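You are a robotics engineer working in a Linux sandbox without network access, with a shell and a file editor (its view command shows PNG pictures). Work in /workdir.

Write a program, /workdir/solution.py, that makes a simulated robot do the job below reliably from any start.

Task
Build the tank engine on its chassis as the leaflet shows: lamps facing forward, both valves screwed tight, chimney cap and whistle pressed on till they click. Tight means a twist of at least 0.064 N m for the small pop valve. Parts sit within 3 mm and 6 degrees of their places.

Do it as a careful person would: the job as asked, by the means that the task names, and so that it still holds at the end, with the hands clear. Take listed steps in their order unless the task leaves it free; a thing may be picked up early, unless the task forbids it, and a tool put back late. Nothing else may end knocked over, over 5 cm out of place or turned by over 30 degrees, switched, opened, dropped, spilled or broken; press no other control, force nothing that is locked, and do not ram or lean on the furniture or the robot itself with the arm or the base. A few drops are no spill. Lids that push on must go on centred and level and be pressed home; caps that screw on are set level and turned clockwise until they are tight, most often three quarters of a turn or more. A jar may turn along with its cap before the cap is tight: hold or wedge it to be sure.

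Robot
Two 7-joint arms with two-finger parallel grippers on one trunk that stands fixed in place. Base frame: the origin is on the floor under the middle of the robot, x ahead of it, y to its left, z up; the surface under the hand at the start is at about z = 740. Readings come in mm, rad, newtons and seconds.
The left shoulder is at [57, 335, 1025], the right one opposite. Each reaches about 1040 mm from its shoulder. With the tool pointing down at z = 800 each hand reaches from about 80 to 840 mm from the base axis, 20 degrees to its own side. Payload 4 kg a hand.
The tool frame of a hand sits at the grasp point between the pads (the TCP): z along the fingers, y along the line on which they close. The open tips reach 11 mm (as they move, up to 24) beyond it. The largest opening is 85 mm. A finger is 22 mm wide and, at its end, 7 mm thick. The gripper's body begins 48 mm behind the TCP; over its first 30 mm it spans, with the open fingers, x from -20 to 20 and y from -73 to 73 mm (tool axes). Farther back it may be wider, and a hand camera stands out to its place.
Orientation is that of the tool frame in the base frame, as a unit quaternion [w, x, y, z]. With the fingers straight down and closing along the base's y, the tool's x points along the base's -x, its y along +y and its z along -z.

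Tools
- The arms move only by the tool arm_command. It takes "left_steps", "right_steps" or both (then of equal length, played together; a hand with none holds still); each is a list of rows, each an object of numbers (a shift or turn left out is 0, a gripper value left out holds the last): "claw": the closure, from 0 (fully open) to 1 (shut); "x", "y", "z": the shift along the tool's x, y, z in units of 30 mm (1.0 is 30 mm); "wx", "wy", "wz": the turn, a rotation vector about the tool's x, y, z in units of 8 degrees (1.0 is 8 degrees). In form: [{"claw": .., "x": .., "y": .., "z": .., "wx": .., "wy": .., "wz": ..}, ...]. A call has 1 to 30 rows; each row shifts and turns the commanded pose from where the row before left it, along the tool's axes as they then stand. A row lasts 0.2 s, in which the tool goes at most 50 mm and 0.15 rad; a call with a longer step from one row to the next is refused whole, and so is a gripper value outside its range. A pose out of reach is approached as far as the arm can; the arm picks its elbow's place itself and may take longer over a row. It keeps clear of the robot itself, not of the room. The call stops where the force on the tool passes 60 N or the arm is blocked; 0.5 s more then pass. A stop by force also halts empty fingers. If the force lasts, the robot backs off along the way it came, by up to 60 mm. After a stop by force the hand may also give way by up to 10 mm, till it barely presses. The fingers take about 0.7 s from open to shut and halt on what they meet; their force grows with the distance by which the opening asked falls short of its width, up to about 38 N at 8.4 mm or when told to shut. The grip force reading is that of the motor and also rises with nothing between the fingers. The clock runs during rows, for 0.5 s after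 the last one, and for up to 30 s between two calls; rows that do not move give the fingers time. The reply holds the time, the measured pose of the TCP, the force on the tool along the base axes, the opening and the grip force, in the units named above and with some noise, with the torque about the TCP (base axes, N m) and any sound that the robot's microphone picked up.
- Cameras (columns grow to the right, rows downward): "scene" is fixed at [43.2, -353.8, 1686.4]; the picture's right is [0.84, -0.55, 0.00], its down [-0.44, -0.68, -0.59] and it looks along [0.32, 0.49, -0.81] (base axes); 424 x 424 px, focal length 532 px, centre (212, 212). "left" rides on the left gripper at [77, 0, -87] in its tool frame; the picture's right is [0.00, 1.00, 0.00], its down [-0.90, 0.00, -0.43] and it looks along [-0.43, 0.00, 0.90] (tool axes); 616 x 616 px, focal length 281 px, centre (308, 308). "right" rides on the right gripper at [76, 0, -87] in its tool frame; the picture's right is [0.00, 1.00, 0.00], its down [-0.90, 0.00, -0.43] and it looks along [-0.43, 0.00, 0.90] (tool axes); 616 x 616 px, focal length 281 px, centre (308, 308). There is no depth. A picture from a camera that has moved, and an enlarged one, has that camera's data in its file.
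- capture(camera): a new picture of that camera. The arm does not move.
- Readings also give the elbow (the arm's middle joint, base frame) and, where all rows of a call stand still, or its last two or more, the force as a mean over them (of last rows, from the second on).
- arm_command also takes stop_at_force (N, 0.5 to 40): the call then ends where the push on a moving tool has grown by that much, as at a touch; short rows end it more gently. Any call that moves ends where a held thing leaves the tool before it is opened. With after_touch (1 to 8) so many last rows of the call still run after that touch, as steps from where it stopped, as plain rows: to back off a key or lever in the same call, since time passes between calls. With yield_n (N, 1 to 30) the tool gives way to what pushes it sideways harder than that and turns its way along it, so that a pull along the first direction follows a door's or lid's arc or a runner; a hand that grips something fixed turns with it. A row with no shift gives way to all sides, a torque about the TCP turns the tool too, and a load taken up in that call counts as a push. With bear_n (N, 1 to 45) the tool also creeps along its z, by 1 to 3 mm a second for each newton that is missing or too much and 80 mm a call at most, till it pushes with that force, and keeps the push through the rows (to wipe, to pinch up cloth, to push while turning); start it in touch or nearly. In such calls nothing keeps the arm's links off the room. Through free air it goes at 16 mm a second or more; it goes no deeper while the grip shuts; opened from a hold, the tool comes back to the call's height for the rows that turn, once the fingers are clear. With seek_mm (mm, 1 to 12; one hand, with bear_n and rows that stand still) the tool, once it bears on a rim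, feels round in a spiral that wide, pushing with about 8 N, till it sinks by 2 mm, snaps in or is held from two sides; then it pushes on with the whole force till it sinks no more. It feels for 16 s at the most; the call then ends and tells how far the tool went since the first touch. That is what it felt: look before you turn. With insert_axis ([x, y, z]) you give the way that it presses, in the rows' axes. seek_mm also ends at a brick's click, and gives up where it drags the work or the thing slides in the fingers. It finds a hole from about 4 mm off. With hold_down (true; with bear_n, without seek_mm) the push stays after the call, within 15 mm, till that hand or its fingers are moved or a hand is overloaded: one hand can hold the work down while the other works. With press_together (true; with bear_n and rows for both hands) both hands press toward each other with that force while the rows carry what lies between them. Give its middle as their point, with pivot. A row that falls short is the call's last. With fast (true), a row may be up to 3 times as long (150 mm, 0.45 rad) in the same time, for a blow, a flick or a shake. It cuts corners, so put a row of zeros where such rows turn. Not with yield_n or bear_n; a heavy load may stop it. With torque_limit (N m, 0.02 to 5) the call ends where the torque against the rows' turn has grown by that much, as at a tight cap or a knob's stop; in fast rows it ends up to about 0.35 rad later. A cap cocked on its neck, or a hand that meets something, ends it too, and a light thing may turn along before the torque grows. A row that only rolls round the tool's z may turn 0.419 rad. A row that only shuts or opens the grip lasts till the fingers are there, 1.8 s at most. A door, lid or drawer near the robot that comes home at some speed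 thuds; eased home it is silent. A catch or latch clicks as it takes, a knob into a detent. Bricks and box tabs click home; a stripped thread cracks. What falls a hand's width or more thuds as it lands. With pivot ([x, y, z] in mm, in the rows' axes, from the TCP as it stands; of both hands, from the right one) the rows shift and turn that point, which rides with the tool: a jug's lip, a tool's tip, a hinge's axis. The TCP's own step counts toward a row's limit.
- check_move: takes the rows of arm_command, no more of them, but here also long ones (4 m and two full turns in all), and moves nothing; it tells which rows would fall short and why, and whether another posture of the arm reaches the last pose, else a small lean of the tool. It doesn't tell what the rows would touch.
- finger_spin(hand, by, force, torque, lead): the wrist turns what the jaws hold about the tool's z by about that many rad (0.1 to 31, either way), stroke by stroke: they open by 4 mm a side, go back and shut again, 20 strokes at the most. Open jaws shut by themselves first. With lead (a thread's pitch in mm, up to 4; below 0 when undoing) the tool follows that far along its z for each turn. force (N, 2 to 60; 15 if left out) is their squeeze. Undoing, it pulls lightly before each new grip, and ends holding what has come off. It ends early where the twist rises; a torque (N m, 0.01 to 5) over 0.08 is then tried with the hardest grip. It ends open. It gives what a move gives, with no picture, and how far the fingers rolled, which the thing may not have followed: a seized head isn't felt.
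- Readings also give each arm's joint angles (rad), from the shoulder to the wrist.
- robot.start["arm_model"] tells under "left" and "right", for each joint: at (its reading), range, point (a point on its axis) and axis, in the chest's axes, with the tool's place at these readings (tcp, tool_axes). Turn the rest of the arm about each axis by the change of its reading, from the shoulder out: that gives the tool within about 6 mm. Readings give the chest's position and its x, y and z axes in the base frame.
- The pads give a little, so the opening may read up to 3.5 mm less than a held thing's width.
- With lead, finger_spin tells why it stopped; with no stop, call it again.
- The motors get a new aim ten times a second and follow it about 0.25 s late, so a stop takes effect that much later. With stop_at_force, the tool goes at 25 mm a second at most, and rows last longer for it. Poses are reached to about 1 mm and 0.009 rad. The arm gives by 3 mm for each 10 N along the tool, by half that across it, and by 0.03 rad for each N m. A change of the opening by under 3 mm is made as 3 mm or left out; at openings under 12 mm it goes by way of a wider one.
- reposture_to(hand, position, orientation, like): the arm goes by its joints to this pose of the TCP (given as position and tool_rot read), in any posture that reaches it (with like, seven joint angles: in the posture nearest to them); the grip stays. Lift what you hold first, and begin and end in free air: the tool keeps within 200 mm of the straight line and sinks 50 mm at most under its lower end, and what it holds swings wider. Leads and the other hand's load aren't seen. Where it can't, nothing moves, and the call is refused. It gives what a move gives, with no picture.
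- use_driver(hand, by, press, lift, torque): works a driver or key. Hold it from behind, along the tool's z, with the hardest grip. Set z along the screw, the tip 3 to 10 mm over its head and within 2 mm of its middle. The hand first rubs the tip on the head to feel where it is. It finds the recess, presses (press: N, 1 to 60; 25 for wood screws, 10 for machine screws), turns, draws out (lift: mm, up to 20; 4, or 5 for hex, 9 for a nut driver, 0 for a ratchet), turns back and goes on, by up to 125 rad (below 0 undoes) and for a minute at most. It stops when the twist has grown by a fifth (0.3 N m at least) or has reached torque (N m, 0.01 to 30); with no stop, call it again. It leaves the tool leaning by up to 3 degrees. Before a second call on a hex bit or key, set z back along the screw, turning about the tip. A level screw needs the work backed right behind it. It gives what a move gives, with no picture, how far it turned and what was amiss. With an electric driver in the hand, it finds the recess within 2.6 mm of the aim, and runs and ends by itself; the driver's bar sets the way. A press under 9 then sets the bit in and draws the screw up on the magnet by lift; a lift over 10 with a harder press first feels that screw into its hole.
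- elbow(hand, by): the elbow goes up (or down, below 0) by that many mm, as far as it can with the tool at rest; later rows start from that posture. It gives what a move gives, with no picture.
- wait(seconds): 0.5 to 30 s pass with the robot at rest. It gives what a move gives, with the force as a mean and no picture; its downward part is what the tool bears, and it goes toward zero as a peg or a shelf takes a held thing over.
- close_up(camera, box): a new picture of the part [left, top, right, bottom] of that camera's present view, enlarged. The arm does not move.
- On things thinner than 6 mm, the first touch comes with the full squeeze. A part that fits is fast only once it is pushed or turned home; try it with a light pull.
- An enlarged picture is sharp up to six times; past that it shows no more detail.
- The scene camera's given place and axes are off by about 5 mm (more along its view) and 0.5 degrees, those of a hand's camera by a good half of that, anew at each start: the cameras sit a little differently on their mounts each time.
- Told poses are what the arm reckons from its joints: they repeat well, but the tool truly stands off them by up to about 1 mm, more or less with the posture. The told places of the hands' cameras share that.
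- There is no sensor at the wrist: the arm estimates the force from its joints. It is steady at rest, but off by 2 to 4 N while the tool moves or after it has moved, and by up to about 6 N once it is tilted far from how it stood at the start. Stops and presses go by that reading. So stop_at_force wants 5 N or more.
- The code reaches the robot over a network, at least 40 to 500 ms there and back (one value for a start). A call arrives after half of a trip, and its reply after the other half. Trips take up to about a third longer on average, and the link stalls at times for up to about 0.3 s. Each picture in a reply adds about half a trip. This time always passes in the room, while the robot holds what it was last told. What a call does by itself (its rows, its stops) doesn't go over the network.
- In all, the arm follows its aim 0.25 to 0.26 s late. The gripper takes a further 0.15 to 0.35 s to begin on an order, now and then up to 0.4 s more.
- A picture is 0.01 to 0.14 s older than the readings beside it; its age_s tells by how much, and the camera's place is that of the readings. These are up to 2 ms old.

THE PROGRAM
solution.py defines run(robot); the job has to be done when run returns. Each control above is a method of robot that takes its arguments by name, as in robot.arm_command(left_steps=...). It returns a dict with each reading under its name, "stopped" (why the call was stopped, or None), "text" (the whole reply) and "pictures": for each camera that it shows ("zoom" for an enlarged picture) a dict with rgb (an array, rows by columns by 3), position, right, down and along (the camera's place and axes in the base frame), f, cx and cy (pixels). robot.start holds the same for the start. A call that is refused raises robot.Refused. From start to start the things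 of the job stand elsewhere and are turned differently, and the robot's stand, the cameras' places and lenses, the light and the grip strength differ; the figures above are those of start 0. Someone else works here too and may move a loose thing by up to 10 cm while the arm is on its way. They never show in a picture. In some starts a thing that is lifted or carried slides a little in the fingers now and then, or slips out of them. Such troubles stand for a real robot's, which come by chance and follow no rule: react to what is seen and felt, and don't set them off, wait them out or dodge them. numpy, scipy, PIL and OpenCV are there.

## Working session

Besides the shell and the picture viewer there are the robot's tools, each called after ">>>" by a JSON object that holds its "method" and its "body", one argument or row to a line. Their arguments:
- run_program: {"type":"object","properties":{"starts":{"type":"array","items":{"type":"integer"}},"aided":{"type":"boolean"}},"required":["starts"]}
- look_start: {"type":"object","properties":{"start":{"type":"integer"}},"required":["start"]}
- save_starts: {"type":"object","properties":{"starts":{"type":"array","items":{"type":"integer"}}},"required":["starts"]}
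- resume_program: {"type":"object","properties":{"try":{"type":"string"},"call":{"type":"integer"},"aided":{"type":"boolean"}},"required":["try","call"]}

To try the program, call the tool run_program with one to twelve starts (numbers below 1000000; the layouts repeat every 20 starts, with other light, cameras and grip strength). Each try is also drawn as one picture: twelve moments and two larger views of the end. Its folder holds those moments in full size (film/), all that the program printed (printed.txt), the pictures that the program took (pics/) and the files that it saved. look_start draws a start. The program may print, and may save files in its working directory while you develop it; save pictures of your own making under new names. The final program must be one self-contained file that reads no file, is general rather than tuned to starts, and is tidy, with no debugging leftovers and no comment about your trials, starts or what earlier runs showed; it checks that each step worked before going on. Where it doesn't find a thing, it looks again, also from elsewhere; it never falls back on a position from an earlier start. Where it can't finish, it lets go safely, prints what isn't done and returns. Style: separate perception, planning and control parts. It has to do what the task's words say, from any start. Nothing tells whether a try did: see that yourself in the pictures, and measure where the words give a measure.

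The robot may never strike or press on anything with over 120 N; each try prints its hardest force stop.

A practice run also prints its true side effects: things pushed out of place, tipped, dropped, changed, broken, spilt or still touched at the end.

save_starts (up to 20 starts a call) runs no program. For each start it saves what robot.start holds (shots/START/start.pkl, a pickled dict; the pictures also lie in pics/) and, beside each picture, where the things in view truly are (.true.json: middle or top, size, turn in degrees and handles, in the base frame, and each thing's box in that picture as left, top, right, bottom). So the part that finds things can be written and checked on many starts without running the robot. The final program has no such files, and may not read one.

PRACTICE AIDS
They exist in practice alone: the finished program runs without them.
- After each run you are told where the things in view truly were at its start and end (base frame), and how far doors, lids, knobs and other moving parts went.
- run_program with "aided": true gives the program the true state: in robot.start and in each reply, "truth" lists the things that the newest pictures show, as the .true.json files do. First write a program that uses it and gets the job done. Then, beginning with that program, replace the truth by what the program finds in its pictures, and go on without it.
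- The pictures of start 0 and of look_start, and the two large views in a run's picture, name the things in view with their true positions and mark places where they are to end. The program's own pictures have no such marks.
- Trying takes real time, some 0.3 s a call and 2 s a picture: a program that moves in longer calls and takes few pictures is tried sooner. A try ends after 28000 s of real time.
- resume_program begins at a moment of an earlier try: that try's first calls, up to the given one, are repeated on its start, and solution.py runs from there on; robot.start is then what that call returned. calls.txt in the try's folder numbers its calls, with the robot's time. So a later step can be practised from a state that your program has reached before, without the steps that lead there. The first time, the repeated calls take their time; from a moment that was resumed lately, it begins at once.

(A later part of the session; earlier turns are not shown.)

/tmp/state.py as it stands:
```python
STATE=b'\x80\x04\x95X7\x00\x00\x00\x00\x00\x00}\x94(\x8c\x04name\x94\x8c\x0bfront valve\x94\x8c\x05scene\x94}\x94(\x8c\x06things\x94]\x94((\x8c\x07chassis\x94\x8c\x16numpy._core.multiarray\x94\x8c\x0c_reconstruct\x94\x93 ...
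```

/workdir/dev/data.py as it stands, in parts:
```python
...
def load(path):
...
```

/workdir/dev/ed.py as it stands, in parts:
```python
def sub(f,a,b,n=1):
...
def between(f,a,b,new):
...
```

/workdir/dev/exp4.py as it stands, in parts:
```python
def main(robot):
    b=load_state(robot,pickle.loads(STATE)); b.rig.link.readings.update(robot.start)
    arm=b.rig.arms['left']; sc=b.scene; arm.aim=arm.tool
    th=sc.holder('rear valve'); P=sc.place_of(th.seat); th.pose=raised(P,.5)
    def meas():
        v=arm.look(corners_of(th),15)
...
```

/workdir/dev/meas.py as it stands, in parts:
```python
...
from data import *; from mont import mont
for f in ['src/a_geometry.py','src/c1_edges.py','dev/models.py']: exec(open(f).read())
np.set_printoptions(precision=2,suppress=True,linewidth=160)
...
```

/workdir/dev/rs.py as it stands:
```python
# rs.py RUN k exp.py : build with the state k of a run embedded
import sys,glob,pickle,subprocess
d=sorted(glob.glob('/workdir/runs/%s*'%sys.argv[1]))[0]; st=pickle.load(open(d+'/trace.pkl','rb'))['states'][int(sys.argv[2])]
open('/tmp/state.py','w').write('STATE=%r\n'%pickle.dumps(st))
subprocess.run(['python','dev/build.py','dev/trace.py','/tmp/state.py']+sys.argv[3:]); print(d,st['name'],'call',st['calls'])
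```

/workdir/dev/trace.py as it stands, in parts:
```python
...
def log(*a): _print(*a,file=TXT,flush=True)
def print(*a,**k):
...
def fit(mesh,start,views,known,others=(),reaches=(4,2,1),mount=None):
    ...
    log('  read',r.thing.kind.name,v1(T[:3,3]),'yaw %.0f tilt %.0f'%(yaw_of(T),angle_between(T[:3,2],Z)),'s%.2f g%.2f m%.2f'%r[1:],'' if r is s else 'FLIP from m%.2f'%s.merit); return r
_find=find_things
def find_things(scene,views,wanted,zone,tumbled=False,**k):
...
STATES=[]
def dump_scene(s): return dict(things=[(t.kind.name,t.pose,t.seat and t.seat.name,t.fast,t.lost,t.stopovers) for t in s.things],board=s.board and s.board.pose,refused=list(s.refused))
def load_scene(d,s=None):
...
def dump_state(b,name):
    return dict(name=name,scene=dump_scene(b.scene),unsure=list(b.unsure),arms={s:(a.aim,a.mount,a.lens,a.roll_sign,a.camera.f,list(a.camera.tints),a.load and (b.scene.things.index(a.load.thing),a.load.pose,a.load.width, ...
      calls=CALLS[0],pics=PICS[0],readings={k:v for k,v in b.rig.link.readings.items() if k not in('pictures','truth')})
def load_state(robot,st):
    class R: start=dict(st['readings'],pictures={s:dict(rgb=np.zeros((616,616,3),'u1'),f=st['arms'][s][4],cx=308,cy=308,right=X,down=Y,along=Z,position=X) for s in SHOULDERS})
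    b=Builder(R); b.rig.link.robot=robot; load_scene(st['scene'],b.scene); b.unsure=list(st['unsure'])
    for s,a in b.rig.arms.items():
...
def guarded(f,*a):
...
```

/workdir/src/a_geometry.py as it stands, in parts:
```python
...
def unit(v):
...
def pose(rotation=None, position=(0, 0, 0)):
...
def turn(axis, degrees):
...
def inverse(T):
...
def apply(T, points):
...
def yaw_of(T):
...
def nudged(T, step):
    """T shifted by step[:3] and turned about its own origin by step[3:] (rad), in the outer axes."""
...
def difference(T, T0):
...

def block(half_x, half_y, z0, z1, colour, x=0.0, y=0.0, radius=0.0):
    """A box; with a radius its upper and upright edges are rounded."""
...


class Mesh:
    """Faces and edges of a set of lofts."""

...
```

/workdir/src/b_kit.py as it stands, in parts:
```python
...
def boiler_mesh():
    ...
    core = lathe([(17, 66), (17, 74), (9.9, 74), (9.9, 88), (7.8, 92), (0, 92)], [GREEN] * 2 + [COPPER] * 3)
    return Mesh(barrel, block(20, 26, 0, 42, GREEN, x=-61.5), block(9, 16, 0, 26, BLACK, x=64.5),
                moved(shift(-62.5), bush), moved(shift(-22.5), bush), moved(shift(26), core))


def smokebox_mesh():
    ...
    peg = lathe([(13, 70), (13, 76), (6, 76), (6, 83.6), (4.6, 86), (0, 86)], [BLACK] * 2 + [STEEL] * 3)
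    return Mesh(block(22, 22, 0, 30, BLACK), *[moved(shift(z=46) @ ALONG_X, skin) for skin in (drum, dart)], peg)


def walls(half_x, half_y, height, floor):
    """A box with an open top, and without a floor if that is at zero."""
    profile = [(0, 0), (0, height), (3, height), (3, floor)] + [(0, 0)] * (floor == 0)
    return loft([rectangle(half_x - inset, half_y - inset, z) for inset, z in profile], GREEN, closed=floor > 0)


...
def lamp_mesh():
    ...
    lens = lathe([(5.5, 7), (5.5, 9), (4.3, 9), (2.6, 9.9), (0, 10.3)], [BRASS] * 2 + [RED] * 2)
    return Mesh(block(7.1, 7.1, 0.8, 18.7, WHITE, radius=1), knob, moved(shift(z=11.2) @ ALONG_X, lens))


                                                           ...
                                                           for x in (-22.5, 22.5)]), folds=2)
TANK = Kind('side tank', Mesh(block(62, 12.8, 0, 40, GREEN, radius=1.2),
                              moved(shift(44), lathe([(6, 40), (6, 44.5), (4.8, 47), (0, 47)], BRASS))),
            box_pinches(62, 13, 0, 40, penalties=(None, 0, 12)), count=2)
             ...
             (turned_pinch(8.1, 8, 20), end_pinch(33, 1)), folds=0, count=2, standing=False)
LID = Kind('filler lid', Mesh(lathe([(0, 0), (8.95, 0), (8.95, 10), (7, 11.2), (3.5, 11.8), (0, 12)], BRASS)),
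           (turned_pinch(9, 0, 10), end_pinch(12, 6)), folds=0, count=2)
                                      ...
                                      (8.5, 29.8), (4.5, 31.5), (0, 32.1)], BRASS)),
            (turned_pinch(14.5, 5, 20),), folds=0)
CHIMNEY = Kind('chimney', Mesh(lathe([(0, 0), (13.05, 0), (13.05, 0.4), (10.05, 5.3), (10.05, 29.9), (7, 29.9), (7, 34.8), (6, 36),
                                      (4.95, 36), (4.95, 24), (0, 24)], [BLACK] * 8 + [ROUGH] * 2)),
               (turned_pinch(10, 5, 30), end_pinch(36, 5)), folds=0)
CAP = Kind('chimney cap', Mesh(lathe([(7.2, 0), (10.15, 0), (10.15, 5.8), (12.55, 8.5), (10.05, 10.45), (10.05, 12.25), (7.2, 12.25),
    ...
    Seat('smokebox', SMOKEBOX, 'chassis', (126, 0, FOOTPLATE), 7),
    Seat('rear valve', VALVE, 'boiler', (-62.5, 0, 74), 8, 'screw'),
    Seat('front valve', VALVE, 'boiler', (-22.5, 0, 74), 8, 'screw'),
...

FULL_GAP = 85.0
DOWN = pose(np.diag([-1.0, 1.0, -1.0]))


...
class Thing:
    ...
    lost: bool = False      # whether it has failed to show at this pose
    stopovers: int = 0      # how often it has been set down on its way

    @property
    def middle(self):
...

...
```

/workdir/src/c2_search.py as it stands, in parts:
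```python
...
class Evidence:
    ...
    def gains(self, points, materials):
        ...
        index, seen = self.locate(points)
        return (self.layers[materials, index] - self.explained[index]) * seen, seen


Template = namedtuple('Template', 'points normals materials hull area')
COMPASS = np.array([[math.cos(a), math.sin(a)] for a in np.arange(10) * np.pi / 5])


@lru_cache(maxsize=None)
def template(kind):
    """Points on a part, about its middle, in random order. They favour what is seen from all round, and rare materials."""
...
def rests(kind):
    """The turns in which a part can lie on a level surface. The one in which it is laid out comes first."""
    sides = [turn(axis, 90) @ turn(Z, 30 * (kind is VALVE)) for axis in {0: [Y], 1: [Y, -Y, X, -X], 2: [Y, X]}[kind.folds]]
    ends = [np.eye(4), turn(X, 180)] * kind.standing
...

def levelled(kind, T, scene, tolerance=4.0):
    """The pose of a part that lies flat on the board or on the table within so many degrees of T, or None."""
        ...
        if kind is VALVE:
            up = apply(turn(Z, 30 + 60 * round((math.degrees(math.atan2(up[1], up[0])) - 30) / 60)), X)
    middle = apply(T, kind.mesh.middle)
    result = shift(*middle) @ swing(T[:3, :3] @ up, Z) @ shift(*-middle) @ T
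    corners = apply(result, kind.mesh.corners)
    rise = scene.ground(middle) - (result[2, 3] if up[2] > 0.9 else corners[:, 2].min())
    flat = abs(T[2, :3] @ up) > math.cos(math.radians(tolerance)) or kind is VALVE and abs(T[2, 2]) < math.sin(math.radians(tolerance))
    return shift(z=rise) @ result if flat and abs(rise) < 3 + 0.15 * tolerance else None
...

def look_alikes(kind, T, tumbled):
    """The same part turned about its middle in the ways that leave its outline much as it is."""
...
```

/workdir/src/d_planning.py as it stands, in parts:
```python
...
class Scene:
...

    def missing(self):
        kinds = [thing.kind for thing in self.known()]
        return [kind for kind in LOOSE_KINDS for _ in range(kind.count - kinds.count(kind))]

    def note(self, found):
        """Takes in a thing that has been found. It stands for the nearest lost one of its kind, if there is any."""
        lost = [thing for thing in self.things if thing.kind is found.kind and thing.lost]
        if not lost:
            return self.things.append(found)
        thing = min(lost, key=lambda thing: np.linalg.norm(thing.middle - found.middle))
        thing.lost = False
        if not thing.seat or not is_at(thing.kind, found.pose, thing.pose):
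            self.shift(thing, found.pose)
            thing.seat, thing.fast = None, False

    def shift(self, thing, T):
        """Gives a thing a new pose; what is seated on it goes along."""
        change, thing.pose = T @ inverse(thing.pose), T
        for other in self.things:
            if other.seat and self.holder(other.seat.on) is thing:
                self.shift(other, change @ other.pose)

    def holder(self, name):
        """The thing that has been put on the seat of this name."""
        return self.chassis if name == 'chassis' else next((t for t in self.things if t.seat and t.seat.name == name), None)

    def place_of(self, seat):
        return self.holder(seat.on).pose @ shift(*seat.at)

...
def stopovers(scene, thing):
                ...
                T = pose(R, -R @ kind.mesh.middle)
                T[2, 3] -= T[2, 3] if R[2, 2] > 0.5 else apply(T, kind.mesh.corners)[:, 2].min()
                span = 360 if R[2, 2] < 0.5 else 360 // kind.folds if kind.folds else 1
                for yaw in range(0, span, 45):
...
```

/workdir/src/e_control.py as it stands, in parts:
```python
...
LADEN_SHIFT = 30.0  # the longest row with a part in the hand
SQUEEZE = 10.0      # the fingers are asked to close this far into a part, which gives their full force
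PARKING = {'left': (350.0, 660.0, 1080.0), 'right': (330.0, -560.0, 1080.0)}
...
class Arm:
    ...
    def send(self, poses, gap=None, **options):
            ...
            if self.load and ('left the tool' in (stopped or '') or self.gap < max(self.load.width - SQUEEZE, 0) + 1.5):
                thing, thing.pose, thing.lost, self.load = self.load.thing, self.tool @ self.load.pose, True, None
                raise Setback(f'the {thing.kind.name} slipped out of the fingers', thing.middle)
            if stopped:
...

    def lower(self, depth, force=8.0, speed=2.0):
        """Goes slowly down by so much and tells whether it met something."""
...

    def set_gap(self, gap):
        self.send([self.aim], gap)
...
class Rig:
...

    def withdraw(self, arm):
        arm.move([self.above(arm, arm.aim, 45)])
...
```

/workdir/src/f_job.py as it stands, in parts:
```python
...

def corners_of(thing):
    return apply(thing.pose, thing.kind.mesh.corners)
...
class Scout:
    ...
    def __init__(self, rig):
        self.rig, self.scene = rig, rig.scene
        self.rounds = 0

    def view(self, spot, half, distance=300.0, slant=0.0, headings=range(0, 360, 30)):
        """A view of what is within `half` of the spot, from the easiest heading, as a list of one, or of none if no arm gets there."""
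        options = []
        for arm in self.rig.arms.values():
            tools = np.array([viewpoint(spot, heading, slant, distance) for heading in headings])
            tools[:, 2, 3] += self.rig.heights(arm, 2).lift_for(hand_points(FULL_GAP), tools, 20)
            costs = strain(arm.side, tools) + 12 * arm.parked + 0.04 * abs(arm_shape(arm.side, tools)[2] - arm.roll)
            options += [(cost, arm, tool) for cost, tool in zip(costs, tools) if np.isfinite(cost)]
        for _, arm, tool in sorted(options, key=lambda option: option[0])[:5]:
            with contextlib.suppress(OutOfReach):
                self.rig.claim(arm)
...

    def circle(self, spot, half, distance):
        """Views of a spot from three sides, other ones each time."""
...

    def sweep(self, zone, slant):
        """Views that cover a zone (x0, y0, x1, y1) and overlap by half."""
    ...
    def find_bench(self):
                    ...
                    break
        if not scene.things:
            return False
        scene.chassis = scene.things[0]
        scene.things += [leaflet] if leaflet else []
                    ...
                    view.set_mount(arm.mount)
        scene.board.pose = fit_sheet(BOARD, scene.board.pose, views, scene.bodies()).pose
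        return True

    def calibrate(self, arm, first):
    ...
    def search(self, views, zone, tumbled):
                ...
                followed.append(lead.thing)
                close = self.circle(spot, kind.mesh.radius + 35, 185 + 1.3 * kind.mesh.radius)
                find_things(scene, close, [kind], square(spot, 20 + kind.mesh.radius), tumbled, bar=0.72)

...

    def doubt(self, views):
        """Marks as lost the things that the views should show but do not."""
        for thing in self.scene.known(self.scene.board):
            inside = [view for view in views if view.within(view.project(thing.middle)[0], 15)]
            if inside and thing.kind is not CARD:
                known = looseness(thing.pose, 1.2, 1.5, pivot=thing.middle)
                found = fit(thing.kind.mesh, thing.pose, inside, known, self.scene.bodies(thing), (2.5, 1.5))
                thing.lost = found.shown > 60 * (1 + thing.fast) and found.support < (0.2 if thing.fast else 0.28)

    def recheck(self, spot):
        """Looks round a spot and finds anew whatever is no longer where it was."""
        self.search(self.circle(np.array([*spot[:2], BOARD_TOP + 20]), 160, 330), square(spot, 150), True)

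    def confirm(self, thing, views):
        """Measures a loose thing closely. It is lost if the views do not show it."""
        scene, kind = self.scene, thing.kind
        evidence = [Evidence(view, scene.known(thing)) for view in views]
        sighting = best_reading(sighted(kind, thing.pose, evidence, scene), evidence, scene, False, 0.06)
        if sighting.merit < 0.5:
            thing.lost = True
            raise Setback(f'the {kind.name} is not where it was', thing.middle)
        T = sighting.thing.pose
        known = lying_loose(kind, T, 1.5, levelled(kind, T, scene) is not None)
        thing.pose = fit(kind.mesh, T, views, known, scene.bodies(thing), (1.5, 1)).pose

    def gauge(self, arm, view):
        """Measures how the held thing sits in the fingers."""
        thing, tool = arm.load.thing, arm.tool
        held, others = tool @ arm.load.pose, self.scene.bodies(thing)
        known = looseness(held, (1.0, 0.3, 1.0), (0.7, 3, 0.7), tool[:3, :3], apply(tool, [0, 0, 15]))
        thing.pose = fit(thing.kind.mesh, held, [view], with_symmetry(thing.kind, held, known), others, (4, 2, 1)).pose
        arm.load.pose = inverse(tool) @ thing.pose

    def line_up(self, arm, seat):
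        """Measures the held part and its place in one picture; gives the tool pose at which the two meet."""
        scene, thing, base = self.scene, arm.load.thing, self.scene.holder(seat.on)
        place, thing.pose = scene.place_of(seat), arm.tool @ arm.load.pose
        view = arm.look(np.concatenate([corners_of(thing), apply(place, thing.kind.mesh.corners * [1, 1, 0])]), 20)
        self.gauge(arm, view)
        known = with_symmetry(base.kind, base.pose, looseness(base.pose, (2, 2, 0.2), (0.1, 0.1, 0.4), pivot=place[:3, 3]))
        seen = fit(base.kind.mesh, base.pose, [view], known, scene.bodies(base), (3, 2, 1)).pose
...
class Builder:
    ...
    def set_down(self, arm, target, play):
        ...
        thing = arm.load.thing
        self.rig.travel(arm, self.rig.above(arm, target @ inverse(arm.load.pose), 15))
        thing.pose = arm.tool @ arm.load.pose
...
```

```bash
cd /workdir
cat > /tmp/e.py <<'E'
exec(open('/workdir/dev/ed.py').read())
K='b_kit.py'
# sockets under the parts
between('a_geometry.py','def block(','class Mesh','''def block(half_x, half_y, z0, z1, colour, x=0.0, y=0.0, radius=0.0, socket=0.0):
    """A box; with a radius its upper and upright edges are rounded, and it may be hollow from below for some depth."""
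    rings = [rectangle(half_x - 3, half_y - 3, z, radius / 100) for z in (z0 + socket, z0) if socket]
    rings += [rectangle(half_x, half_y, z0, radius), rectangle(half_x, half_y, z1 - radius, radius)]
    if radius:
        for inset, drop in [(0.293 * radius, 0.293 * radius), (0.99 * radius, 0)]:
            rings.append(rectangle(half_x - inset, half_y - inset, z1 - drop, radius - inset))
    return moved(shift(x, y), loft(rings, colour))


''')
sub(K,'block(20, 26, 0, 42, GREEN, x=-61.5), block(9, 16, 0, 26, BLACK, x=64.5),','block(20, 26, 0, 42, GREEN, x=-61.5, socket=8), block(9, 16, 0, 26, BLACK, x=64.5, socket=8),')
sub(K,'block(22, 22, 0, 30, BLACK)','block(22, 22, 0, 30, BLACK, socket=8)')
sub(K,'profile = [(0, 0), (0, height), (3, height), (3, floor)] + [(0, 0)] * (floor == 0)','profile = [(3, 8)] * (floor > 0) + [(3, 0), (0, 0), (0, height), (3, height), (3, floor)]')
sub(K,'WHITE, radius=1)','WHITE, radius=1, socket=8)')
sub(K,'block(62, 12.8, 0, 40, GREEN, radius=1.2)','block(62, 12.8, 0, 40, GREEN, radius=1.2, socket=8)')
sub(K,'GREEN, radius=1.2),\n                               lathe([(5, 18.7)','GREEN, radius=1.2, socket=8),\n                               lathe([(5, 18.7)')
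sub(K,'lathe([(0, 0), (8.95, 0), (8.95, 10)','lathe([(0, 8), (6.5, 8), (6.5, 0), (8.95, 0), (8.95, 10)')
between(K,"DOME = ","            (turned_pinch(14.5",'''DOME = Kind('dome cover', Mesh(lathe([(0, 19), (10.5, 19), (10.5, 0), (17.05, 0), (17.05, 0.8), (14.45, 5.5), (14.45, 19.8),
                                      (13.7, 23.6), (11.7, 27), (8.5, 29.8), (4.5, 31.5), (0, 32.1)], BRASS)),
''')
between(K,"CHIMNEY = ","               (turned_pinch(10, 5",'''CHIMNEY = Kind('chimney', Mesh(lathe([(0, 11), (6.5, 11), (6.5, 0), (13.05, 0), (13.05, 0.4), (10.05, 5.3), (10.05, 29.9), (7, 29.9),
                                      (7, 34.8), (6, 36), (4.95, 36), (4.95, 24), (0, 24)], [ROUGH] * 2 + [BLACK] * 8 + [ROUGH] * 2)),
''')
sub(K,"8, 'screw')","8, 'screw', 4.2)",0)
sub(K,"    stopovers: int = 0      # how often it has been set down on its way\n","    stopovers: int = 0      # how often it has been set down on its way\n    fallen: bool = False    # whether it may have tumbled since it was laid out\n")
sub(K,"FULL_GAP = 85.0\n","FULL_GAP = 85.0\nVALVE_FLATS = 14.1\n")
S='c2_search.py'
sub(S,"turn(axis, 90) @ turn(Z, 30 * (kind is VALVE)) for axis","turn(axis, 90) for axis")
sub(S,"up = apply(turn(Z, 30 + 60 * round((math.degrees(math.atan2(up[1], up[0])) - 30) / 60)), X)","up = apply(turn(Z, 60 * round(math.degrees(math.atan2(up[1], up[0])) / 60)), X)")
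sub(S,'''    corners = apply(result, kind.mesh.corners)
    rise = scene.ground(middle) - (result[2, 3] if up[2] > 0.9 else corners[:, 2].min())
''','''    rise = scene.ground(middle) - footing(kind, result)
''')
sub(S,"def levelled(",'''def footing(kind, T):
    """The height of the surface on which a part would rest in this pose."""
    if kind is VALVE:
        return T[2, 3] - VALVE_FLATS / 2
    return T[2, 3] if T[2, 2] > 0.9 else apply(T, kind.mesh.corners)[:, 2].min()


def levelled(''')
sub(S,'''        return (self.layers[materials, index] - self.explained[index]) * seen, seen
''','''        return (self.layers[materials, index] - self.explained[index]) * seen, seen

    def match(self, kind, T):
        """For a part that is known to be there: how many of its points show in their colour, and how many are in sight."""
        shape, middle = template(kind), apply(T, kind.mesh.middle)
        index, seen = self.locate(middle + shape.points @ T[:3, :3].T)
        weights = seen * np.maximum(shape.normals @ (unit(self.view.eye - middle) @ T[:3, :3]), 0)
        return np.array([self.layers[shape.materials, index] @ weights, weights.sum()])
''')
P='d_planning.py'
sub(P,"                T[2, 3] -= T[2, 3] if R[2, 2] > 0.5 else apply(T, kind.mesh.corners)[:, 2].min()\n","                T[2, 3] -= footing(kind, T)\n")
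between(P,"    def missing(self)","    def shift(self",'''    def missing(self):
        kinds = [thing.kind for thing in self.known()]
        return [kind for kind in (CHASSIS,) + LOOSE_KINDS for _ in range(kind.count - kinds.count(kind))]

    def note(self, found):
        """Takes in a thing that has been found. It stands for the nearest lost one of its kind, if there is any."""
        lost = [thing for thing in self.things if thing.kind is found.kind and thing.lost]
        thing = min(lost, key=lambda thing: np.linalg.norm(thing.middle - found.middle), default=found)
        self.things += [] if lost else [found]
        self.shift(thing, found.pose)
        thing.lost = False
        for seat in LEAFLET:
            if seat.kind is thing.kind and self.holder(seat.on) and not self.holder(seat.name) \\
                    and any(is_at(seat.kind, thing.pose, shift(z=up) @ self.place_of(seat)) for up in (0, seat.drop)):
                self.put(thing, seat)

    def put(self, thing, seat):
        thing.pose = nearest_match(thing.kind, thing.pose, self.place_of(seat))
        thing.seat, thing.fast = seat, seat.joint == 'loose'

    def lose(self, thing):
        """Notes that a thing is not where it was thought to be, and with it whatever was put on it."""
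        for other in self.things:
            if other.seat and thing is not self.chassis and self.holder(other.seat.on) is thing:
                self.lose(other)
        thing.lost, thing.fallen, thing.seat, thing.fast = True, thing.fallen or bool(thing.seat), None, False

''')
C='e_control.py'
sub(C,"SQUEEZE = 10.0 ","TOUCH = 8.0         # the force in N at which a guarded move ends\nSQUEEZE = 10.0 ")
sub(C,'''                thing, thing.pose, thing.lost, self.load = self.load.thing, self.tool @ self.load.pose, True, None
''','''                thing = self.load.thing
                thing.pose, thing.lost, thing.fallen, self.load = self.tool @ self.load.pose, True, True, None
''')
between(C,"    def lower(self","    def set_gap",'''    def lower(self, depth, speed=2.0, slack=0.0):
        """Goes slowly down by so much and tells whether it met something. A touch before the last `slack` mm has to repeat."""
        goal, before = raised(self.aim, -depth), np.inf
        for _ in range(5):
            if not self.send(paced(self.aim, [[goal]], speed), stop_at_force=TOUCH):
                return False
            height = self.tool[2, 3]
            if before - height < 1.2 or height - goal[2, 3] < slack:
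                break
            before = height
        return True

    def bear(self, force, rows=10, **options):
        """Presses straight down with a force and tells whether a click was heard."""
        self.send([self.aim] * rows, bear_n=force, insert_axis=(-Z @ self.aim[:3, :3]).tolist(), **options)
        return 'click' in self.link.readings['text']

    def spin(self, angle, torque, lead):
        """Screws in what is between the fingers, by up to so many rad, and tells whether the twist rose."""
        stopped = self.link.call('finger_spin', hand=self.side, by=angle, torque=torque, lead=lead)['stopped']
        self.aim = self.tool
        return bool(stopped)

''')
sub(C,'''    def withdraw(self, arm):''','''    def easiest(self, tools):
        """The arms with these poses, the pairs that are easiest to take up first."""
        options = []
        for arm in self.arms.values():
            costs = strain(arm.side, tools) + 12 * arm.parked + 0.04 * abs(arm_shape(arm.side, tools)[2] - arm.roll)
            options += [(cost, arm, tool) for cost, tool in zip(costs, tools) if np.isfinite(cost)]
        return [(arm, tool) for _, arm, tool in sorted(options, key=lambda option: option[0])]

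    def take_up(self, tools, gap):
        """Brings an empty hand to one of these poses. Gives its arm, or None if neither gets there."""
        for arm, tool in self.easiest(np.array(tools))[:5]:
            with contextlib.suppress(OutOfReach):
                self.claim(arm)
                self.travel(arm, tool, gap)
                return arm
        return None

    def withdraw(self, arm):''')
J='f_job.py'
between(J,"        options = []\n        for arm in self.rig.arms","    def circle",'''        tools = np.array([viewpoint(spot, heading, slant, distance) for heading in headings])
        tools[:, 2, 3] += self.scene.heights(margin=2).lift_for(hand_points(FULL_GAP), tools, 20)
        arm = self.rig.take_up(tools, FULL_GAP)
        return [arm.look(half and spot + rectangle(half, half, 0, half), 0)] if arm else []

''')
sub(J,"        self.rounds = 0\n","        self.rounds = 0\n        self.unsure = []        # spots that need a new look\n")
sub(J,"    def sweep(self",'''    def close_views(self, thing):
        return self.circle(thing.middle, thing.kind.mesh.radius + 35, 185 + 1.3 * thing.kind.mesh.radius)

    def sweep(self''')
sub(J,'''                close = self.circle(spot, kind.mesh.radius + 35, 185 + 1.3 * kind.mesh.radius)
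                find_things(scene, close, [kind]''','''                find_things(scene, self.close_views(lead.thing), [kind]''')
between(J,"    def doubt(self",None,'''    def doubt(self, views):
        """Marks as lost the things that the views should show but do not, and the parts that have left their seats."""
        scene = self.scene
        evidence = [Evidence(view, scene.known()) for view in views]
        for thing in scene.known(scene.board):
            inside = [item for item in evidence if item.view.within(item.view.project(thing.middle)[0], 15)]
            if thing.seat:
                self.audit(thing, inside)
            elif inside and thing.kind is not CARD and not thing.lost:
                known = looseness(thing.pose, 1.2, 1.5, pivot=thing.middle)
                found = fit(thing.kind.mesh, thing.pose, [item.view for item in inside], known, scene.bodies(thing), (2.5, 1.5))
                if found.shown > 60 and presence(thing.kind, found, inside) < 0.58:
                    scene.lose(thing)

    def recheck(self, spot):
        """Looks round a spot and finds anew whatever is no longer where it was."""
        self.search(self.circle(np.array([*spot[:2], BOARD_TOP + 20]), 160, 330), square(spot, 150), True)

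    def confirm(self, thing, views):
        """Measures a loose thing closely. It is lost if the views do not show it."""
        scene, kind = self.scene, thing.kind
        evidence = [Evidence(view, scene.known(thing)) for view in views]
        sighting = best_reading(sighted(kind, thing.pose, evidence, scene), evidence, scene, thing.fallen, 0.06)
        if sighting.merit < 0.5:
            scene.lose(thing)
            raise Setback(f'the {kind.name} is not where it was', thing.middle)
        T = sighting.thing.pose
        known = lying_loose(kind, T, 1.5, levelled(kind, T, scene) is not None)
        thing.pose = fit(kind.mesh, T, views, known, scene.bodies(thing), (1.5, 1)).pose

    def gauge(self, arm, view):
        """Measures how the held thing sits in the fingers, where it may have slid or swung."""
        thing, tool = arm.load.thing, arm.tool
        held, others, pads = tool @ arm.load.pose, self.scene.bodies(thing), apply(tool, [0, 0, 15])

        def fitted(T, slack):
            known = looseness(T, (slack, 0.3, slack), (0.7, 3 * slack, 0.7), tool[:3, :3], pads)
            return fit(thing.kind.mesh, T, [view], with_symmetry(thing.kind, T, known), others, (4 * slack, 2 * slack, 2, 1))

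        best = fitted(held, 1)
        for drop, angle in itertools.product((0, 6), (0, -14, 14)) if best.support < 0.6 else ():
            found = fitted(raised(shift(*pads) @ turn(tool[:3, 1], angle) @ shift(*-pads) @ held, -drop), 1.5)
            best = found if found.support > best.support + 0.08 and found.shown > 0.6 * best.shown else best
        thing.pose, arm.load.pose = best.pose, inverse(tool) @ best.pose

    def seen_place(self, seat, views):
        """Where the views show a seat to be."""
        scene, base = self.scene, self.scene.holder(seat.on)
        known = looseness(base.pose, (2, 2, 0.2), (0.1, 0.1, 0.4), pivot=scene.place_of(seat)[:3, 3])
        found = fit(base.kind.mesh, base.pose, views, with_symmetry(base.kind, base.pose, known), scene.bodies(base), (3, 2, 1))
        return found.pose @ shift(*seat.at)

    def line_up(self, arm, seat):
        """Measures the held part and its place in one picture; gives the tool pose at which the two meet."""
        thing, place = arm.load.thing, self.scene.place_of(seat)
        thing.pose = arm.tool @ arm.load.pose
        view = arm.look(np.concatenate([corners_of(thing), apply(place, thing.kind.mesh.corners * [1, 1, 0])]), 20)
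        self.gauge(arm, view)
        return nearest_match(thing.kind, thing.pose, self.seen_place(seat, [view])) @ inverse(arm.load.pose)

    def measure(self, thing, views, place):
        """Fits a part that stands on or over its place on the engine."""
        kind, fits = thing.kind, []
        for angle in (0, 30) if kind is VALVE else (0,):
            T = nearest_match(kind, thing.pose, place) @ turn(Z, angle)
            known = looseness(T, (1, 1, 3), (2, 2, 20 if kind is VALVE else 3), pivot=apply(T, kind.mesh.middle))
            fits.append(fit(kind.mesh, T, views, with_symmetry(kind, T, known), self.scene.bodies(thing), (4, 2.5, 1.5)))
        return max(fits, key=lambda found: found.support)

    def astray(self, thing, evidence):
        """Whether the pictures show enough of a part's seat to tell that it is not on it."""
        views, seat = [item.view for item in evidence], thing.seat
        place = raised(self.seen_place(seat, views), 0 if thing.fast else seat.drop or 2)
        found = self.measure(thing, views, place)
        return found.shown > 60 and (presence(thing.kind, found, evidence) < 0.6 or not is_at(thing.kind, found.pose, place, 2.6, 5.5))

    def audit(self, thing, evidence):
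        """Makes sure that a part sits on its seat. Where the pictures speak against it, close views decide."""
        scene = self.scene
        if evidence and self.astray(thing, evidence):
            if self.astray(thing, [Evidence(view, scene.known()) for view in self.close_views(thing)]):
                print(f'The {thing.seat.name} is not on its seat.')
                scene.lose(thing)
                self.unsure.append(thing.middle)

    def verify(self, arm, thing):
        self.audit(thing, [Evidence(arm.look(corners_of(thing), 25), self.scene.known())])

    def inspect(self):
        """Looks the engine over from all sides."""
        for x in (110, -100):
            self.doubt(self.circle(apply(self.scene.chassis.pose, (x, 0, FOOTPLATE + 40)), 125, 300))


class Builder:
    """Works through the leaflet."""

    def __init__(self, robot):
        self.scene = Scene()
        self.rig = Rig(robot, self.scene)
        self.scout = Scout(self.rig)
        self.surveyed = self.inspected = False

    def take(self, arm, move):
        """Looks at a loose part from just above, lowers the fingers round it, looks again and grips it."""
        rig, thing, planned = self.rig, move.thing, move.thing.pose
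        grip, gap, name = inverse(planned) @ move.take.tool, opening(move.width, move.take.play), thing.kind.name
        rig.travel(arm, rig.above(arm, move.take.tool, 45, gap), gap)
        self.scout.confirm(thing, [arm.look(corners_of(thing), 20)])
        if not is_at(thing.kind, thing.pose, planned, 4, 7):
            raise Setback(f'the {name} lies otherwise than it seemed')
        planned = nearest_match(thing.kind, planned, thing.pose)
        tool = planned @ grip
        depth = arm.aim[2, 3] - tool[2, 3]
        arm.move([raised(tool, depth)])
        if arm.lower(depth, 4, 1.5) and arm.tool[2, 3] > tool[2, 3] + 1.5:
            raise Setback(f'the fingers met something on their way to the {name}', thing.middle)
        arm.settle(tool, 0.7)
        self.scout.confirm(thing, [arm.look(corners_of(thing), 20)])
        if not is_at(thing.kind, thing.pose, planned, 3, 5):
            raise Setback(f'the {name} has moved', thing.middle)
        offset = difference(inverse(arm.tool) @ nearest_match(thing.kind, planned, thing.pose) @ grip, np.eye(4))
        arm.set_gap(move.width - SQUEEZE)
        if not -5.5 < arm.gap - move.width < 2.5:
            arm.set_gap(gap)
            raise Setback(f'the fingers did not close on the {name}', thing.middle)
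        arm.load = Load(thing, nudged(np.eye(4), offset * [1, 0, 1, 0, 1, 0]) @ inverse(grip), move.width, thing.pose)

    def release(self, arm, play):
        load, arm.load = arm.load, None
        arm.set_gap(opening(load.width, play))
        self.rig.withdraw(arm)

    def set_down(self, arm, target, play):
        """Lowers the held part at a free place until it touches, and lets go."""
        thing = arm.load.thing
        self.rig.travel(arm, self.rig.above(arm, nearest_match(thing.kind, target, target) @ inverse(arm.load.pose), 15))
        thing.pose = arm.tool @ arm.load.pose
        self.scout.gauge(arm, arm.look(corners_of(thing)))
        goal = nearest_match(thing.kind, thing.pose, target) @ inverse(arm.load.pose)
        depth = arm.aim[2, 3] - goal[2, 3]
        arm.move([raised(goal, depth)])
        arm.lower(depth - 4, 4) or arm.lower(9, slack=7)
        thing.pose = arm.tool @ arm.load.pose
        self.release(arm, play)

    def insert(self, arm, seat, goal, feel):
        """Lowers the held part into its seat, feeling round for it if asked to, and tells whether it has gone in."""
        def short():
            return arm.tool[2, 3] - goal[2, 3]

        allowed = min(max(3.5, seat.drop + 1.2), seat.depth - 1.8)
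        height = arm.aim[2, 3] - goal[2, 3]
        arm.move([raised(goal, height)])
        if not arm.lower(height - seat.depth - 3, 4):
            arm.settle(raised(goal, seat.depth + 3), 0.4)
            arm.lower(seat.depth + 8, slack=allowed + 5)
        print('  PUT', seat.name, (arm.tool[:3, 3] - goal[:3, 3]).round(1))
        if feel and allowed < short() < seat.depth + 2:
            arm.bear(TOUCH, seek_mm=3)
            print('  SEEK', (arm.tool[:3, 3] - goal[:3, 3]).round(1))
        return short() < allowed

    def put(self, arm, seat, move):
        """Lines the held part up with its seat, lowers it until it is felt to be in, and lets go."""
        rig, thing, goal = self.rig, arm.load.thing, move.leave.tool
        for attempt in range(4):
            for _ in range(3):
                rig.travel(arm, rig.above(arm, goal, seat.depth + HOVER))
                planned, goal = goal, self.scout.line_up(arm, seat)
                if clearance(move.target.others, raised(goal, seat.drop), move.width, opening(move.width, move.leave.play)) < -1.5:
                    raise Setback(f'the {thing.kind.name} has shifted in the fingers')
                if is_at(CHASSIS, goal, planned, 5, 4):
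                    break
            if self.insert(arm, seat, goal, attempt > 0 or thing.kind.folds == 0):
                clicked = seat.joint == 'click' and arm.bear(CLICK_FORCE)
                if seat.joint == 'click':
                    print('  CLICK', clicked, (arm.tool[:3, 3] - goal[:3, 3]).round(1))
                self.scene.put(thing, seat)
                thing.fast |= clicked
                self.release(arm, move.leave.play)
                return self.scout.verify(arm, thing)
        thing.fallen = True
        raise Setback(f'the {seat.name} does not go into its place', goal[:3, 3])

    def over(self, thing, height, gap):
        """Brings a hand over a part on the engine, its fingers across the engine and their tips so high over the seat."""
        place = self.scene.place_of(thing.seat)
        spot, yaw = place[:3, 3] + Z * (height + finger_tip(gap)), yaw_of(self.scene.chassis.pose)
        arm = self.rig.take_up([tool_pose(spot, yaw + angle) for angle in (0, 180)], gap)
        if not arm:
            raise Setback(f'no arm gets to the {thing.seat.name}')
        return arm

    def sight(self, arm, thing):
        """The pose of a part on the engine that is under the hand."""
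        found = self.scout.measure(thing, [arm.look(corners_of(thing), 15)], thing.pose)
        if found.support < 0.35:
            self.scene.lose(thing)
            raise Setback(f'the {thing.kind.name} is not on its seat', thing.middle)
        return found.pose

    def tighten(self, thing):
        """Spins a valve down onto its seat, then turns it with the hardest grip until it stays behind the hand."""
        arm, floor = self.over(thing, 55, opening(VALVE_FLATS, 5)), self.scene.place_of(thing.seat)[2, 3]
        across = yaw_of(arm.aim @ DOWN)
        thing.pose = self.sight(arm, thing)
        grip = tool_pose([*thing.pose[:2, 3], floor + 13.5 + finger_tip(VALVE_FLATS)], across)
        depth = arm.aim[2, 3] - grip[2, 3]
        arm.move([raised(grip, depth)])
        if arm.lower(depth, 4):
            raise Setback('the fingers met something on their way to the valve', thing.middle)
        for _ in range(5):
            arm.settle(grip, 0.5)
            seated = arm.spin(31, SNUG, 1.0)
            arm.move([grip])
            thing.pose = self.sight(arm, thing)
            print('  SPIN', seated, round(thing.pose[2, 3] - floor, 1))
            if seated and thing.pose[2, 3] < floor + 2.2:
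                break
        else:
            self.scene.lose(thing)
            raise Setback('the valve does not go down', thing.middle)
        arm.move([grip @ turn(Z, 30 - (yaw_of(thing.pose) - across) % 60)])
        arm.set_gap(VALVE_FLATS - SQUEEZE)
        lags = []
        while len(lags) < 16 and not thing.fast:
            thing.pose = self.sight(arm, thing)
            lags.append(yaw_of(thing.pose) - yaw_of(arm.tool @ DOWN))
            thing.fast = (lags[-1] - lags[0] + 30) % 60 - 30 > 2.5
            if not thing.fast:
                arm.send([arm.aim @ turn(Z, 3.5)])
        print('  LAGS', ((np.array(lags) - lags[0] + 30) % 60 - 30).round(1), arm.gap)
        arm.set_gap(opening(VALVE_FLATS, 5))
        self.rig.withdraw(arm)

    def press(self, thing):
        """Presses a part home with the shut fingertips."""
        top = thing.kind.mesh.high[2]
        arm = self.over(thing, top + 30, 0)
        arm.move([shift(*(3.5 * (thing.kind is WHISTLE) * arm.aim[:3, 1])) @ arm.aim])
        arm.lower(24, 4) or arm.lower(10, slack=10)
        thing.fast = arm.bear(CLICK_FORCE + 8)
        print('  PRESS', thing.fast, round(arm.tool[2, 3] - finger_tip(0) - top - self.scene.place_of(thing.seat)[2, 3], 1))
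        self.rig.withdraw(arm)
        arm.set_gap(45)
        self.scout.verify(arm, thing)

    def advance(self, seat):
        """Takes one step toward having a part fast on this seat."""
        scene, rig, self.inspected = self.scene, self.rig, False
        if scene.holder(seat.name):
            return (self.tighten if seat.joint == 'screw' else self.press)(scene.holder(seat.name))
        if scene.chassis.lost or not scene.loose(seat.kind):
            return self.scout.survey([CHASSIS, seat.kind])
        move = next_move(scene, seat)
        if not move:
            raise Setback(f'no grip is free for the {seat.name}', scene.loose(seat.kind)[0].middle)
        arm = rig.arms[move.side]
        rig.claim(arm)
        rig.rehearse(arm, move.take.tool, move.leave.tool)
        self.take(arm, move)
        if np.allclose(move.target.pose, raised(scene.place_of(seat), seat.drop)):
            return self.put(arm, seat, move)
        move.thing.stopovers += 1
        self.set_down(arm, move.target.pose, move.leave.play)

    def put_back(self):
        for arm in self.rig.arms.values():
            if arm.load:
                self.set_down(arm, arm.load.source, PLAY)

    def undone(self):
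        return [seat for seat in LEAFLET if not (self.scene.holder(seat.name) and self.scene.holder(seat.name).fast)]

    def step(self):
        """Does what is due next."""
        scout = self.scout
        self.put_back()
        if not self.scene.chassis:
            scout.find_bench()
        elif not self.surveyed:
            self.surveyed = True
            scout.survey(LOOSE_KINDS)
        elif scout.unsure:
            scout.recheck(scout.unsure.pop())
        elif self.undone():
            self.advance(self.undone()[0])
        else:
            scout.inspect()
            self.inspected = True

    def build(self):
        """Goes on until the engine is built and looked over, or until one stage has used up its tries."""
        tries = Counter()
        while self.undone() or not self.inspected:
            stage = self.undone()[0].name if self.undone() else 'last look'
            tries[stage] += 1
            if tries[stage] > (STAGE_TRIES if self.scene.chassis else 3):
                break
            try:
                self.step()
            except Setback as setback:
                print(f'{stage}: {setback}')
                self.scout.unsure += [] if setback.spot is None else [setback.spot]

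    def leave(self):
        """Lets go of anything still held and takes the hands away."""
        with contextlib.suppress(Setback):
            self.put_back()
        for arm in self.rig.arms.values():
            with contextlib.suppress(Setback):
                self.rig.park(arm)


def run(robot):
    builder = Builder(robot)
    try:
        builder.build()
    finally:
        builder.leave()
    undone = ', '.join(seat.name for seat in builder.undone())
    print(f'Not done: {undone}.' if undone else 'The engine is built.')
''')
sub(J,"def corners_of(thing):",'''SNUG = 0.09         # the twist in N m at which spinning a valve down ends
CLICK_FORCE = 32.0
STAGE_TRIES = 24


def corners_of(thing):''')
sub(J,'''        if not scene.things:
            return False
''','''        if not scene.things:
            raise Setback('the chassis was not found')
''')
sub(J,"views, scene.bodies()).pose\n        return True\n","views, scene.bodies()).pose\n")
sub(J,"nearest_match(thing.kind, target, target) @","target @")
sub(S,"def look_alikes(",'''def presence(kind, found, evidence):
    """How surely a known part shows as it was fitted, by its edges and its colours."""
    matched, seen = sum(item.match(kind, found.pose) for item in evidence)
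    return found.support + 0.5 * matched / max(seen, 1)


def look_alikes(''')
T='dev/trace.py'
sub(T,"t.lost,t.stopovers)","t.lost,t.stopovers,t.fallen)")
sub(T,"list(b.unsure)","list(b.scout.unsure)")
sub(T,"b.unsure=list(st['unsure'])","b.scout.unsure=list(st['unsure']); b.surveyed=True")
sub(T,"_find=find_things",'''_presence=presence
def presence(kind,found,evidence):
    r=_presence(kind,found,evidence); by=traceback.extract_stack()[-2].name
    if by!='doubt' or r<.75: log('  pres',by,kind.name,'%.2f'%r)
    return r
_find=find_things''')
open('dev/go.py','w').write('''def main(robot):
    b=load_state(robot,pickle.loads(STATE)); b.rig.link.readings.update(robot.start)
    b.build(); b.leave(); print('undone',[s.name for s in b.undone()])
def run(robot): guarded(main,robot)
''')
E
python /tmp/e.py && python dev/rs.py 014 6 dev/go.py && python -c "import solution" && rm -f trace.txt && grep -n "def nearest_match" -A6 src/d_planning.py
```

```text
/workdir/runs/014_start0 rear valve call 207
289:def nearest_match(kind, T, place):
290-    """The pose that is as good as the place for this kind of part and needs the least turn from T."""
291-    if kind.folds == 0:
292-        return pose(swing(T[:3, 2], place[:3, 2])[:3, :3] @ T[:3, :3], place[:3, 3])
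293-    return max(place @ spins(kind), key=lambda match: np.trace(match[:3, :3].T @ T[:3, :3]))
294-
295-
```

>>> {"method": "resume_program", "body": {
  "try": "014_start0",
  "call": 207
}}

```text
start 0: the program ran to its end; ended at 1553 s after 549 calls; force stops 0; side effects: none; picture: runs/018_start0/film.png
truly, at the start (base frame, mm): engine chassis middle [382.0, 237.0, 789.0], turned -92.0 degrees; side tank middle [318.0, 500.0, 772.0], turned -90.0 degrees; filler lid middle [281.0, 507.0, 755.0], turned 27.0 degrees; small sandbox middle [451.0, -75.0, 759.0], turned -178.0 degrees; engine headlamp middle [283.0, -10.0, 758.0], turned -73.0 degrees; side tank middle [378.0, 500.0, 772.0], turned -90.0 degrees; filler lid middle [261.0, 438.0, 755.0], turned -39.0 degrees; small sandbox middle [427.0, -2.0, 759.0], turned 169.0 degrees; engine headlamp middle [277.0, 148.0, 758.0], turned -118.0 degrees; smokebox middle [269.0, 65.0, 792.0], turned 84.0 degrees; engine boiler middle [505.0, 206.0, 795.0], turned -90.0 degrees; chimney middle [320.0, -12.0, 767.0], turned -54.0 degrees; brass dome cover middle [540.0, -31.0, 763.0], turned 34.0 degrees; coal bunker middle [520.0, 525.0, 774.0], turned 0.0 degrees; coal load middle [442.0, 512.0, 758.0], turned 0.0 degrees; engine cab middle [521.0, 378.0, 793.0], turned 0.0 degrees
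truly, at the end (base frame, mm): engine chassis middle [382.0, 237.0, 789.0], turned -92.0 degrees; side tank middle [341.0, 238.0, 845.0], turned -92.0 degrees; filler lid middle [422.0, 192.0, 868.0], turned -14.0 degrees; small sandbox middle [451.0, -75.0, 759.0], turned -178.0 degrees; engine headlamp middle [283.0, -10.0, 758.0], turned -73.0 degrees; side tank middle [424.0, 236.0, 845.0], turned -92.0 degrees; filler lid middle [339.0, 194.0, 868.0], turned 113.0 degrees; small sandbox middle [427.0, -2.0, 759.0], turned 169.0 degrees; engine headlamp middle [277.0, 148.0, 758.0], turned -118.0 degrees; smokebox middle [378.0, 112.0, 865.0], turned -92.0 degrees; engine boiler middle [382.0, 218.0, 868.0], turned -92.0 degrees; chimney middle [378.0, 112.0, 916.0], turned -96.0 degrees; brass dome cover middle [381.0, 193.0, 910.0], turned 55.0 degrees; coal bunker middle [520.0, 525.0, 774.0], turned 0.0 degrees; coal load middle [442.0, 512.0, 758.0], turned 0.0 degrees; engine cab middle [512.0, 342.0, 793.0], turned -5.0 degrees
#232   PUT rear valve [0.3 0.4 9.4]
#233 rear valve: the valve slipped out of the fingers
#255 rear valve: the fingers met something on their way to the valve
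#289   PUT rear valve [ 0.1 -0.3  4.3]
#303   SPIN False 2.6
#307   SPIN True 1.5
#316   LAGS [ 0.  -0.1  1.2  4.5] 14.5
#329 front valve: the valve slipped out of the fingers
#381   PUT front valve [ 0.4 -0.1  7. ]
#382   SEEK [ 0.3 -0.9  6.8]
#390   PUT front valve [ 0.5 -0.2  7.1]
#391   SEEK [-0.7 -0.9  5.2]
#404   SPIN False 3.1
#411   SPIN True 1.8
#420   LAGS [0.  0.1 1.9 5. ] 14.5
#438   PUT left filler lid [1.  0.1 2. ]
#466   PUT right filler lid [-0.3  0.2  3.6]
#467   SEEK [-1.1 -0.5 -0.5]
#488   PUT dome cover [0.1 0.2 0.3]
#510   PUT chimney [-0.1 -0.5 -0.1]
#528   PUT chimney cap [-0.1  0.   0.8]
#529   CLICK False [  1.2   2.4 -33.6]
#531 chimney cap: the right arm did not arrive (it fell short)
#564   PRESS False -0.2
#565 chimney cap: the left arm did not arrive (it fell short)
#599   PRESS False -0.3
#600 chimney cap: the left arm did not arrive (it fell short)
#628   PRESS False -0.7
#629 chimney cap: the right arm did not arrive (it fell short)
#664 chimney cap: no arm gets to the chimney cap
#670 chimney cap: no arm gets to the chimney cap
#676 chimney cap: no arm gets to the chimney cap
#682 chimney cap: no arm gets to the chimney cap
#688 chimney cap: no arm gets to the chimney cap
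#694 chimney cap: no arm gets to the chimney cap
#700 chimney cap: no arm gets to the chimney cap
#706 chimney cap: no arm gets to the chimney cap
#712 chimney cap: no arm gets to the chimney cap
#718 chimney cap: no arm gets to the chimney cap
#724 chimney cap: no arm gets to the chimney cap
#730 chimney cap: no arm gets to the chimney cap
#736 chimney cap: no arm gets to the chimney cap
#742 chimney cap: no arm gets to the chimney cap
#748 chimney cap: no arm gets to the chimney cap
#754 chimney cap: no arm gets to the chimney cap
#756 undone ['chimney cap', 'bunker', 'coal', 'cab', 'roof', 'whistle', 'left lamp', 'right lamp', 'left sandbox', 'right sandbox']
```

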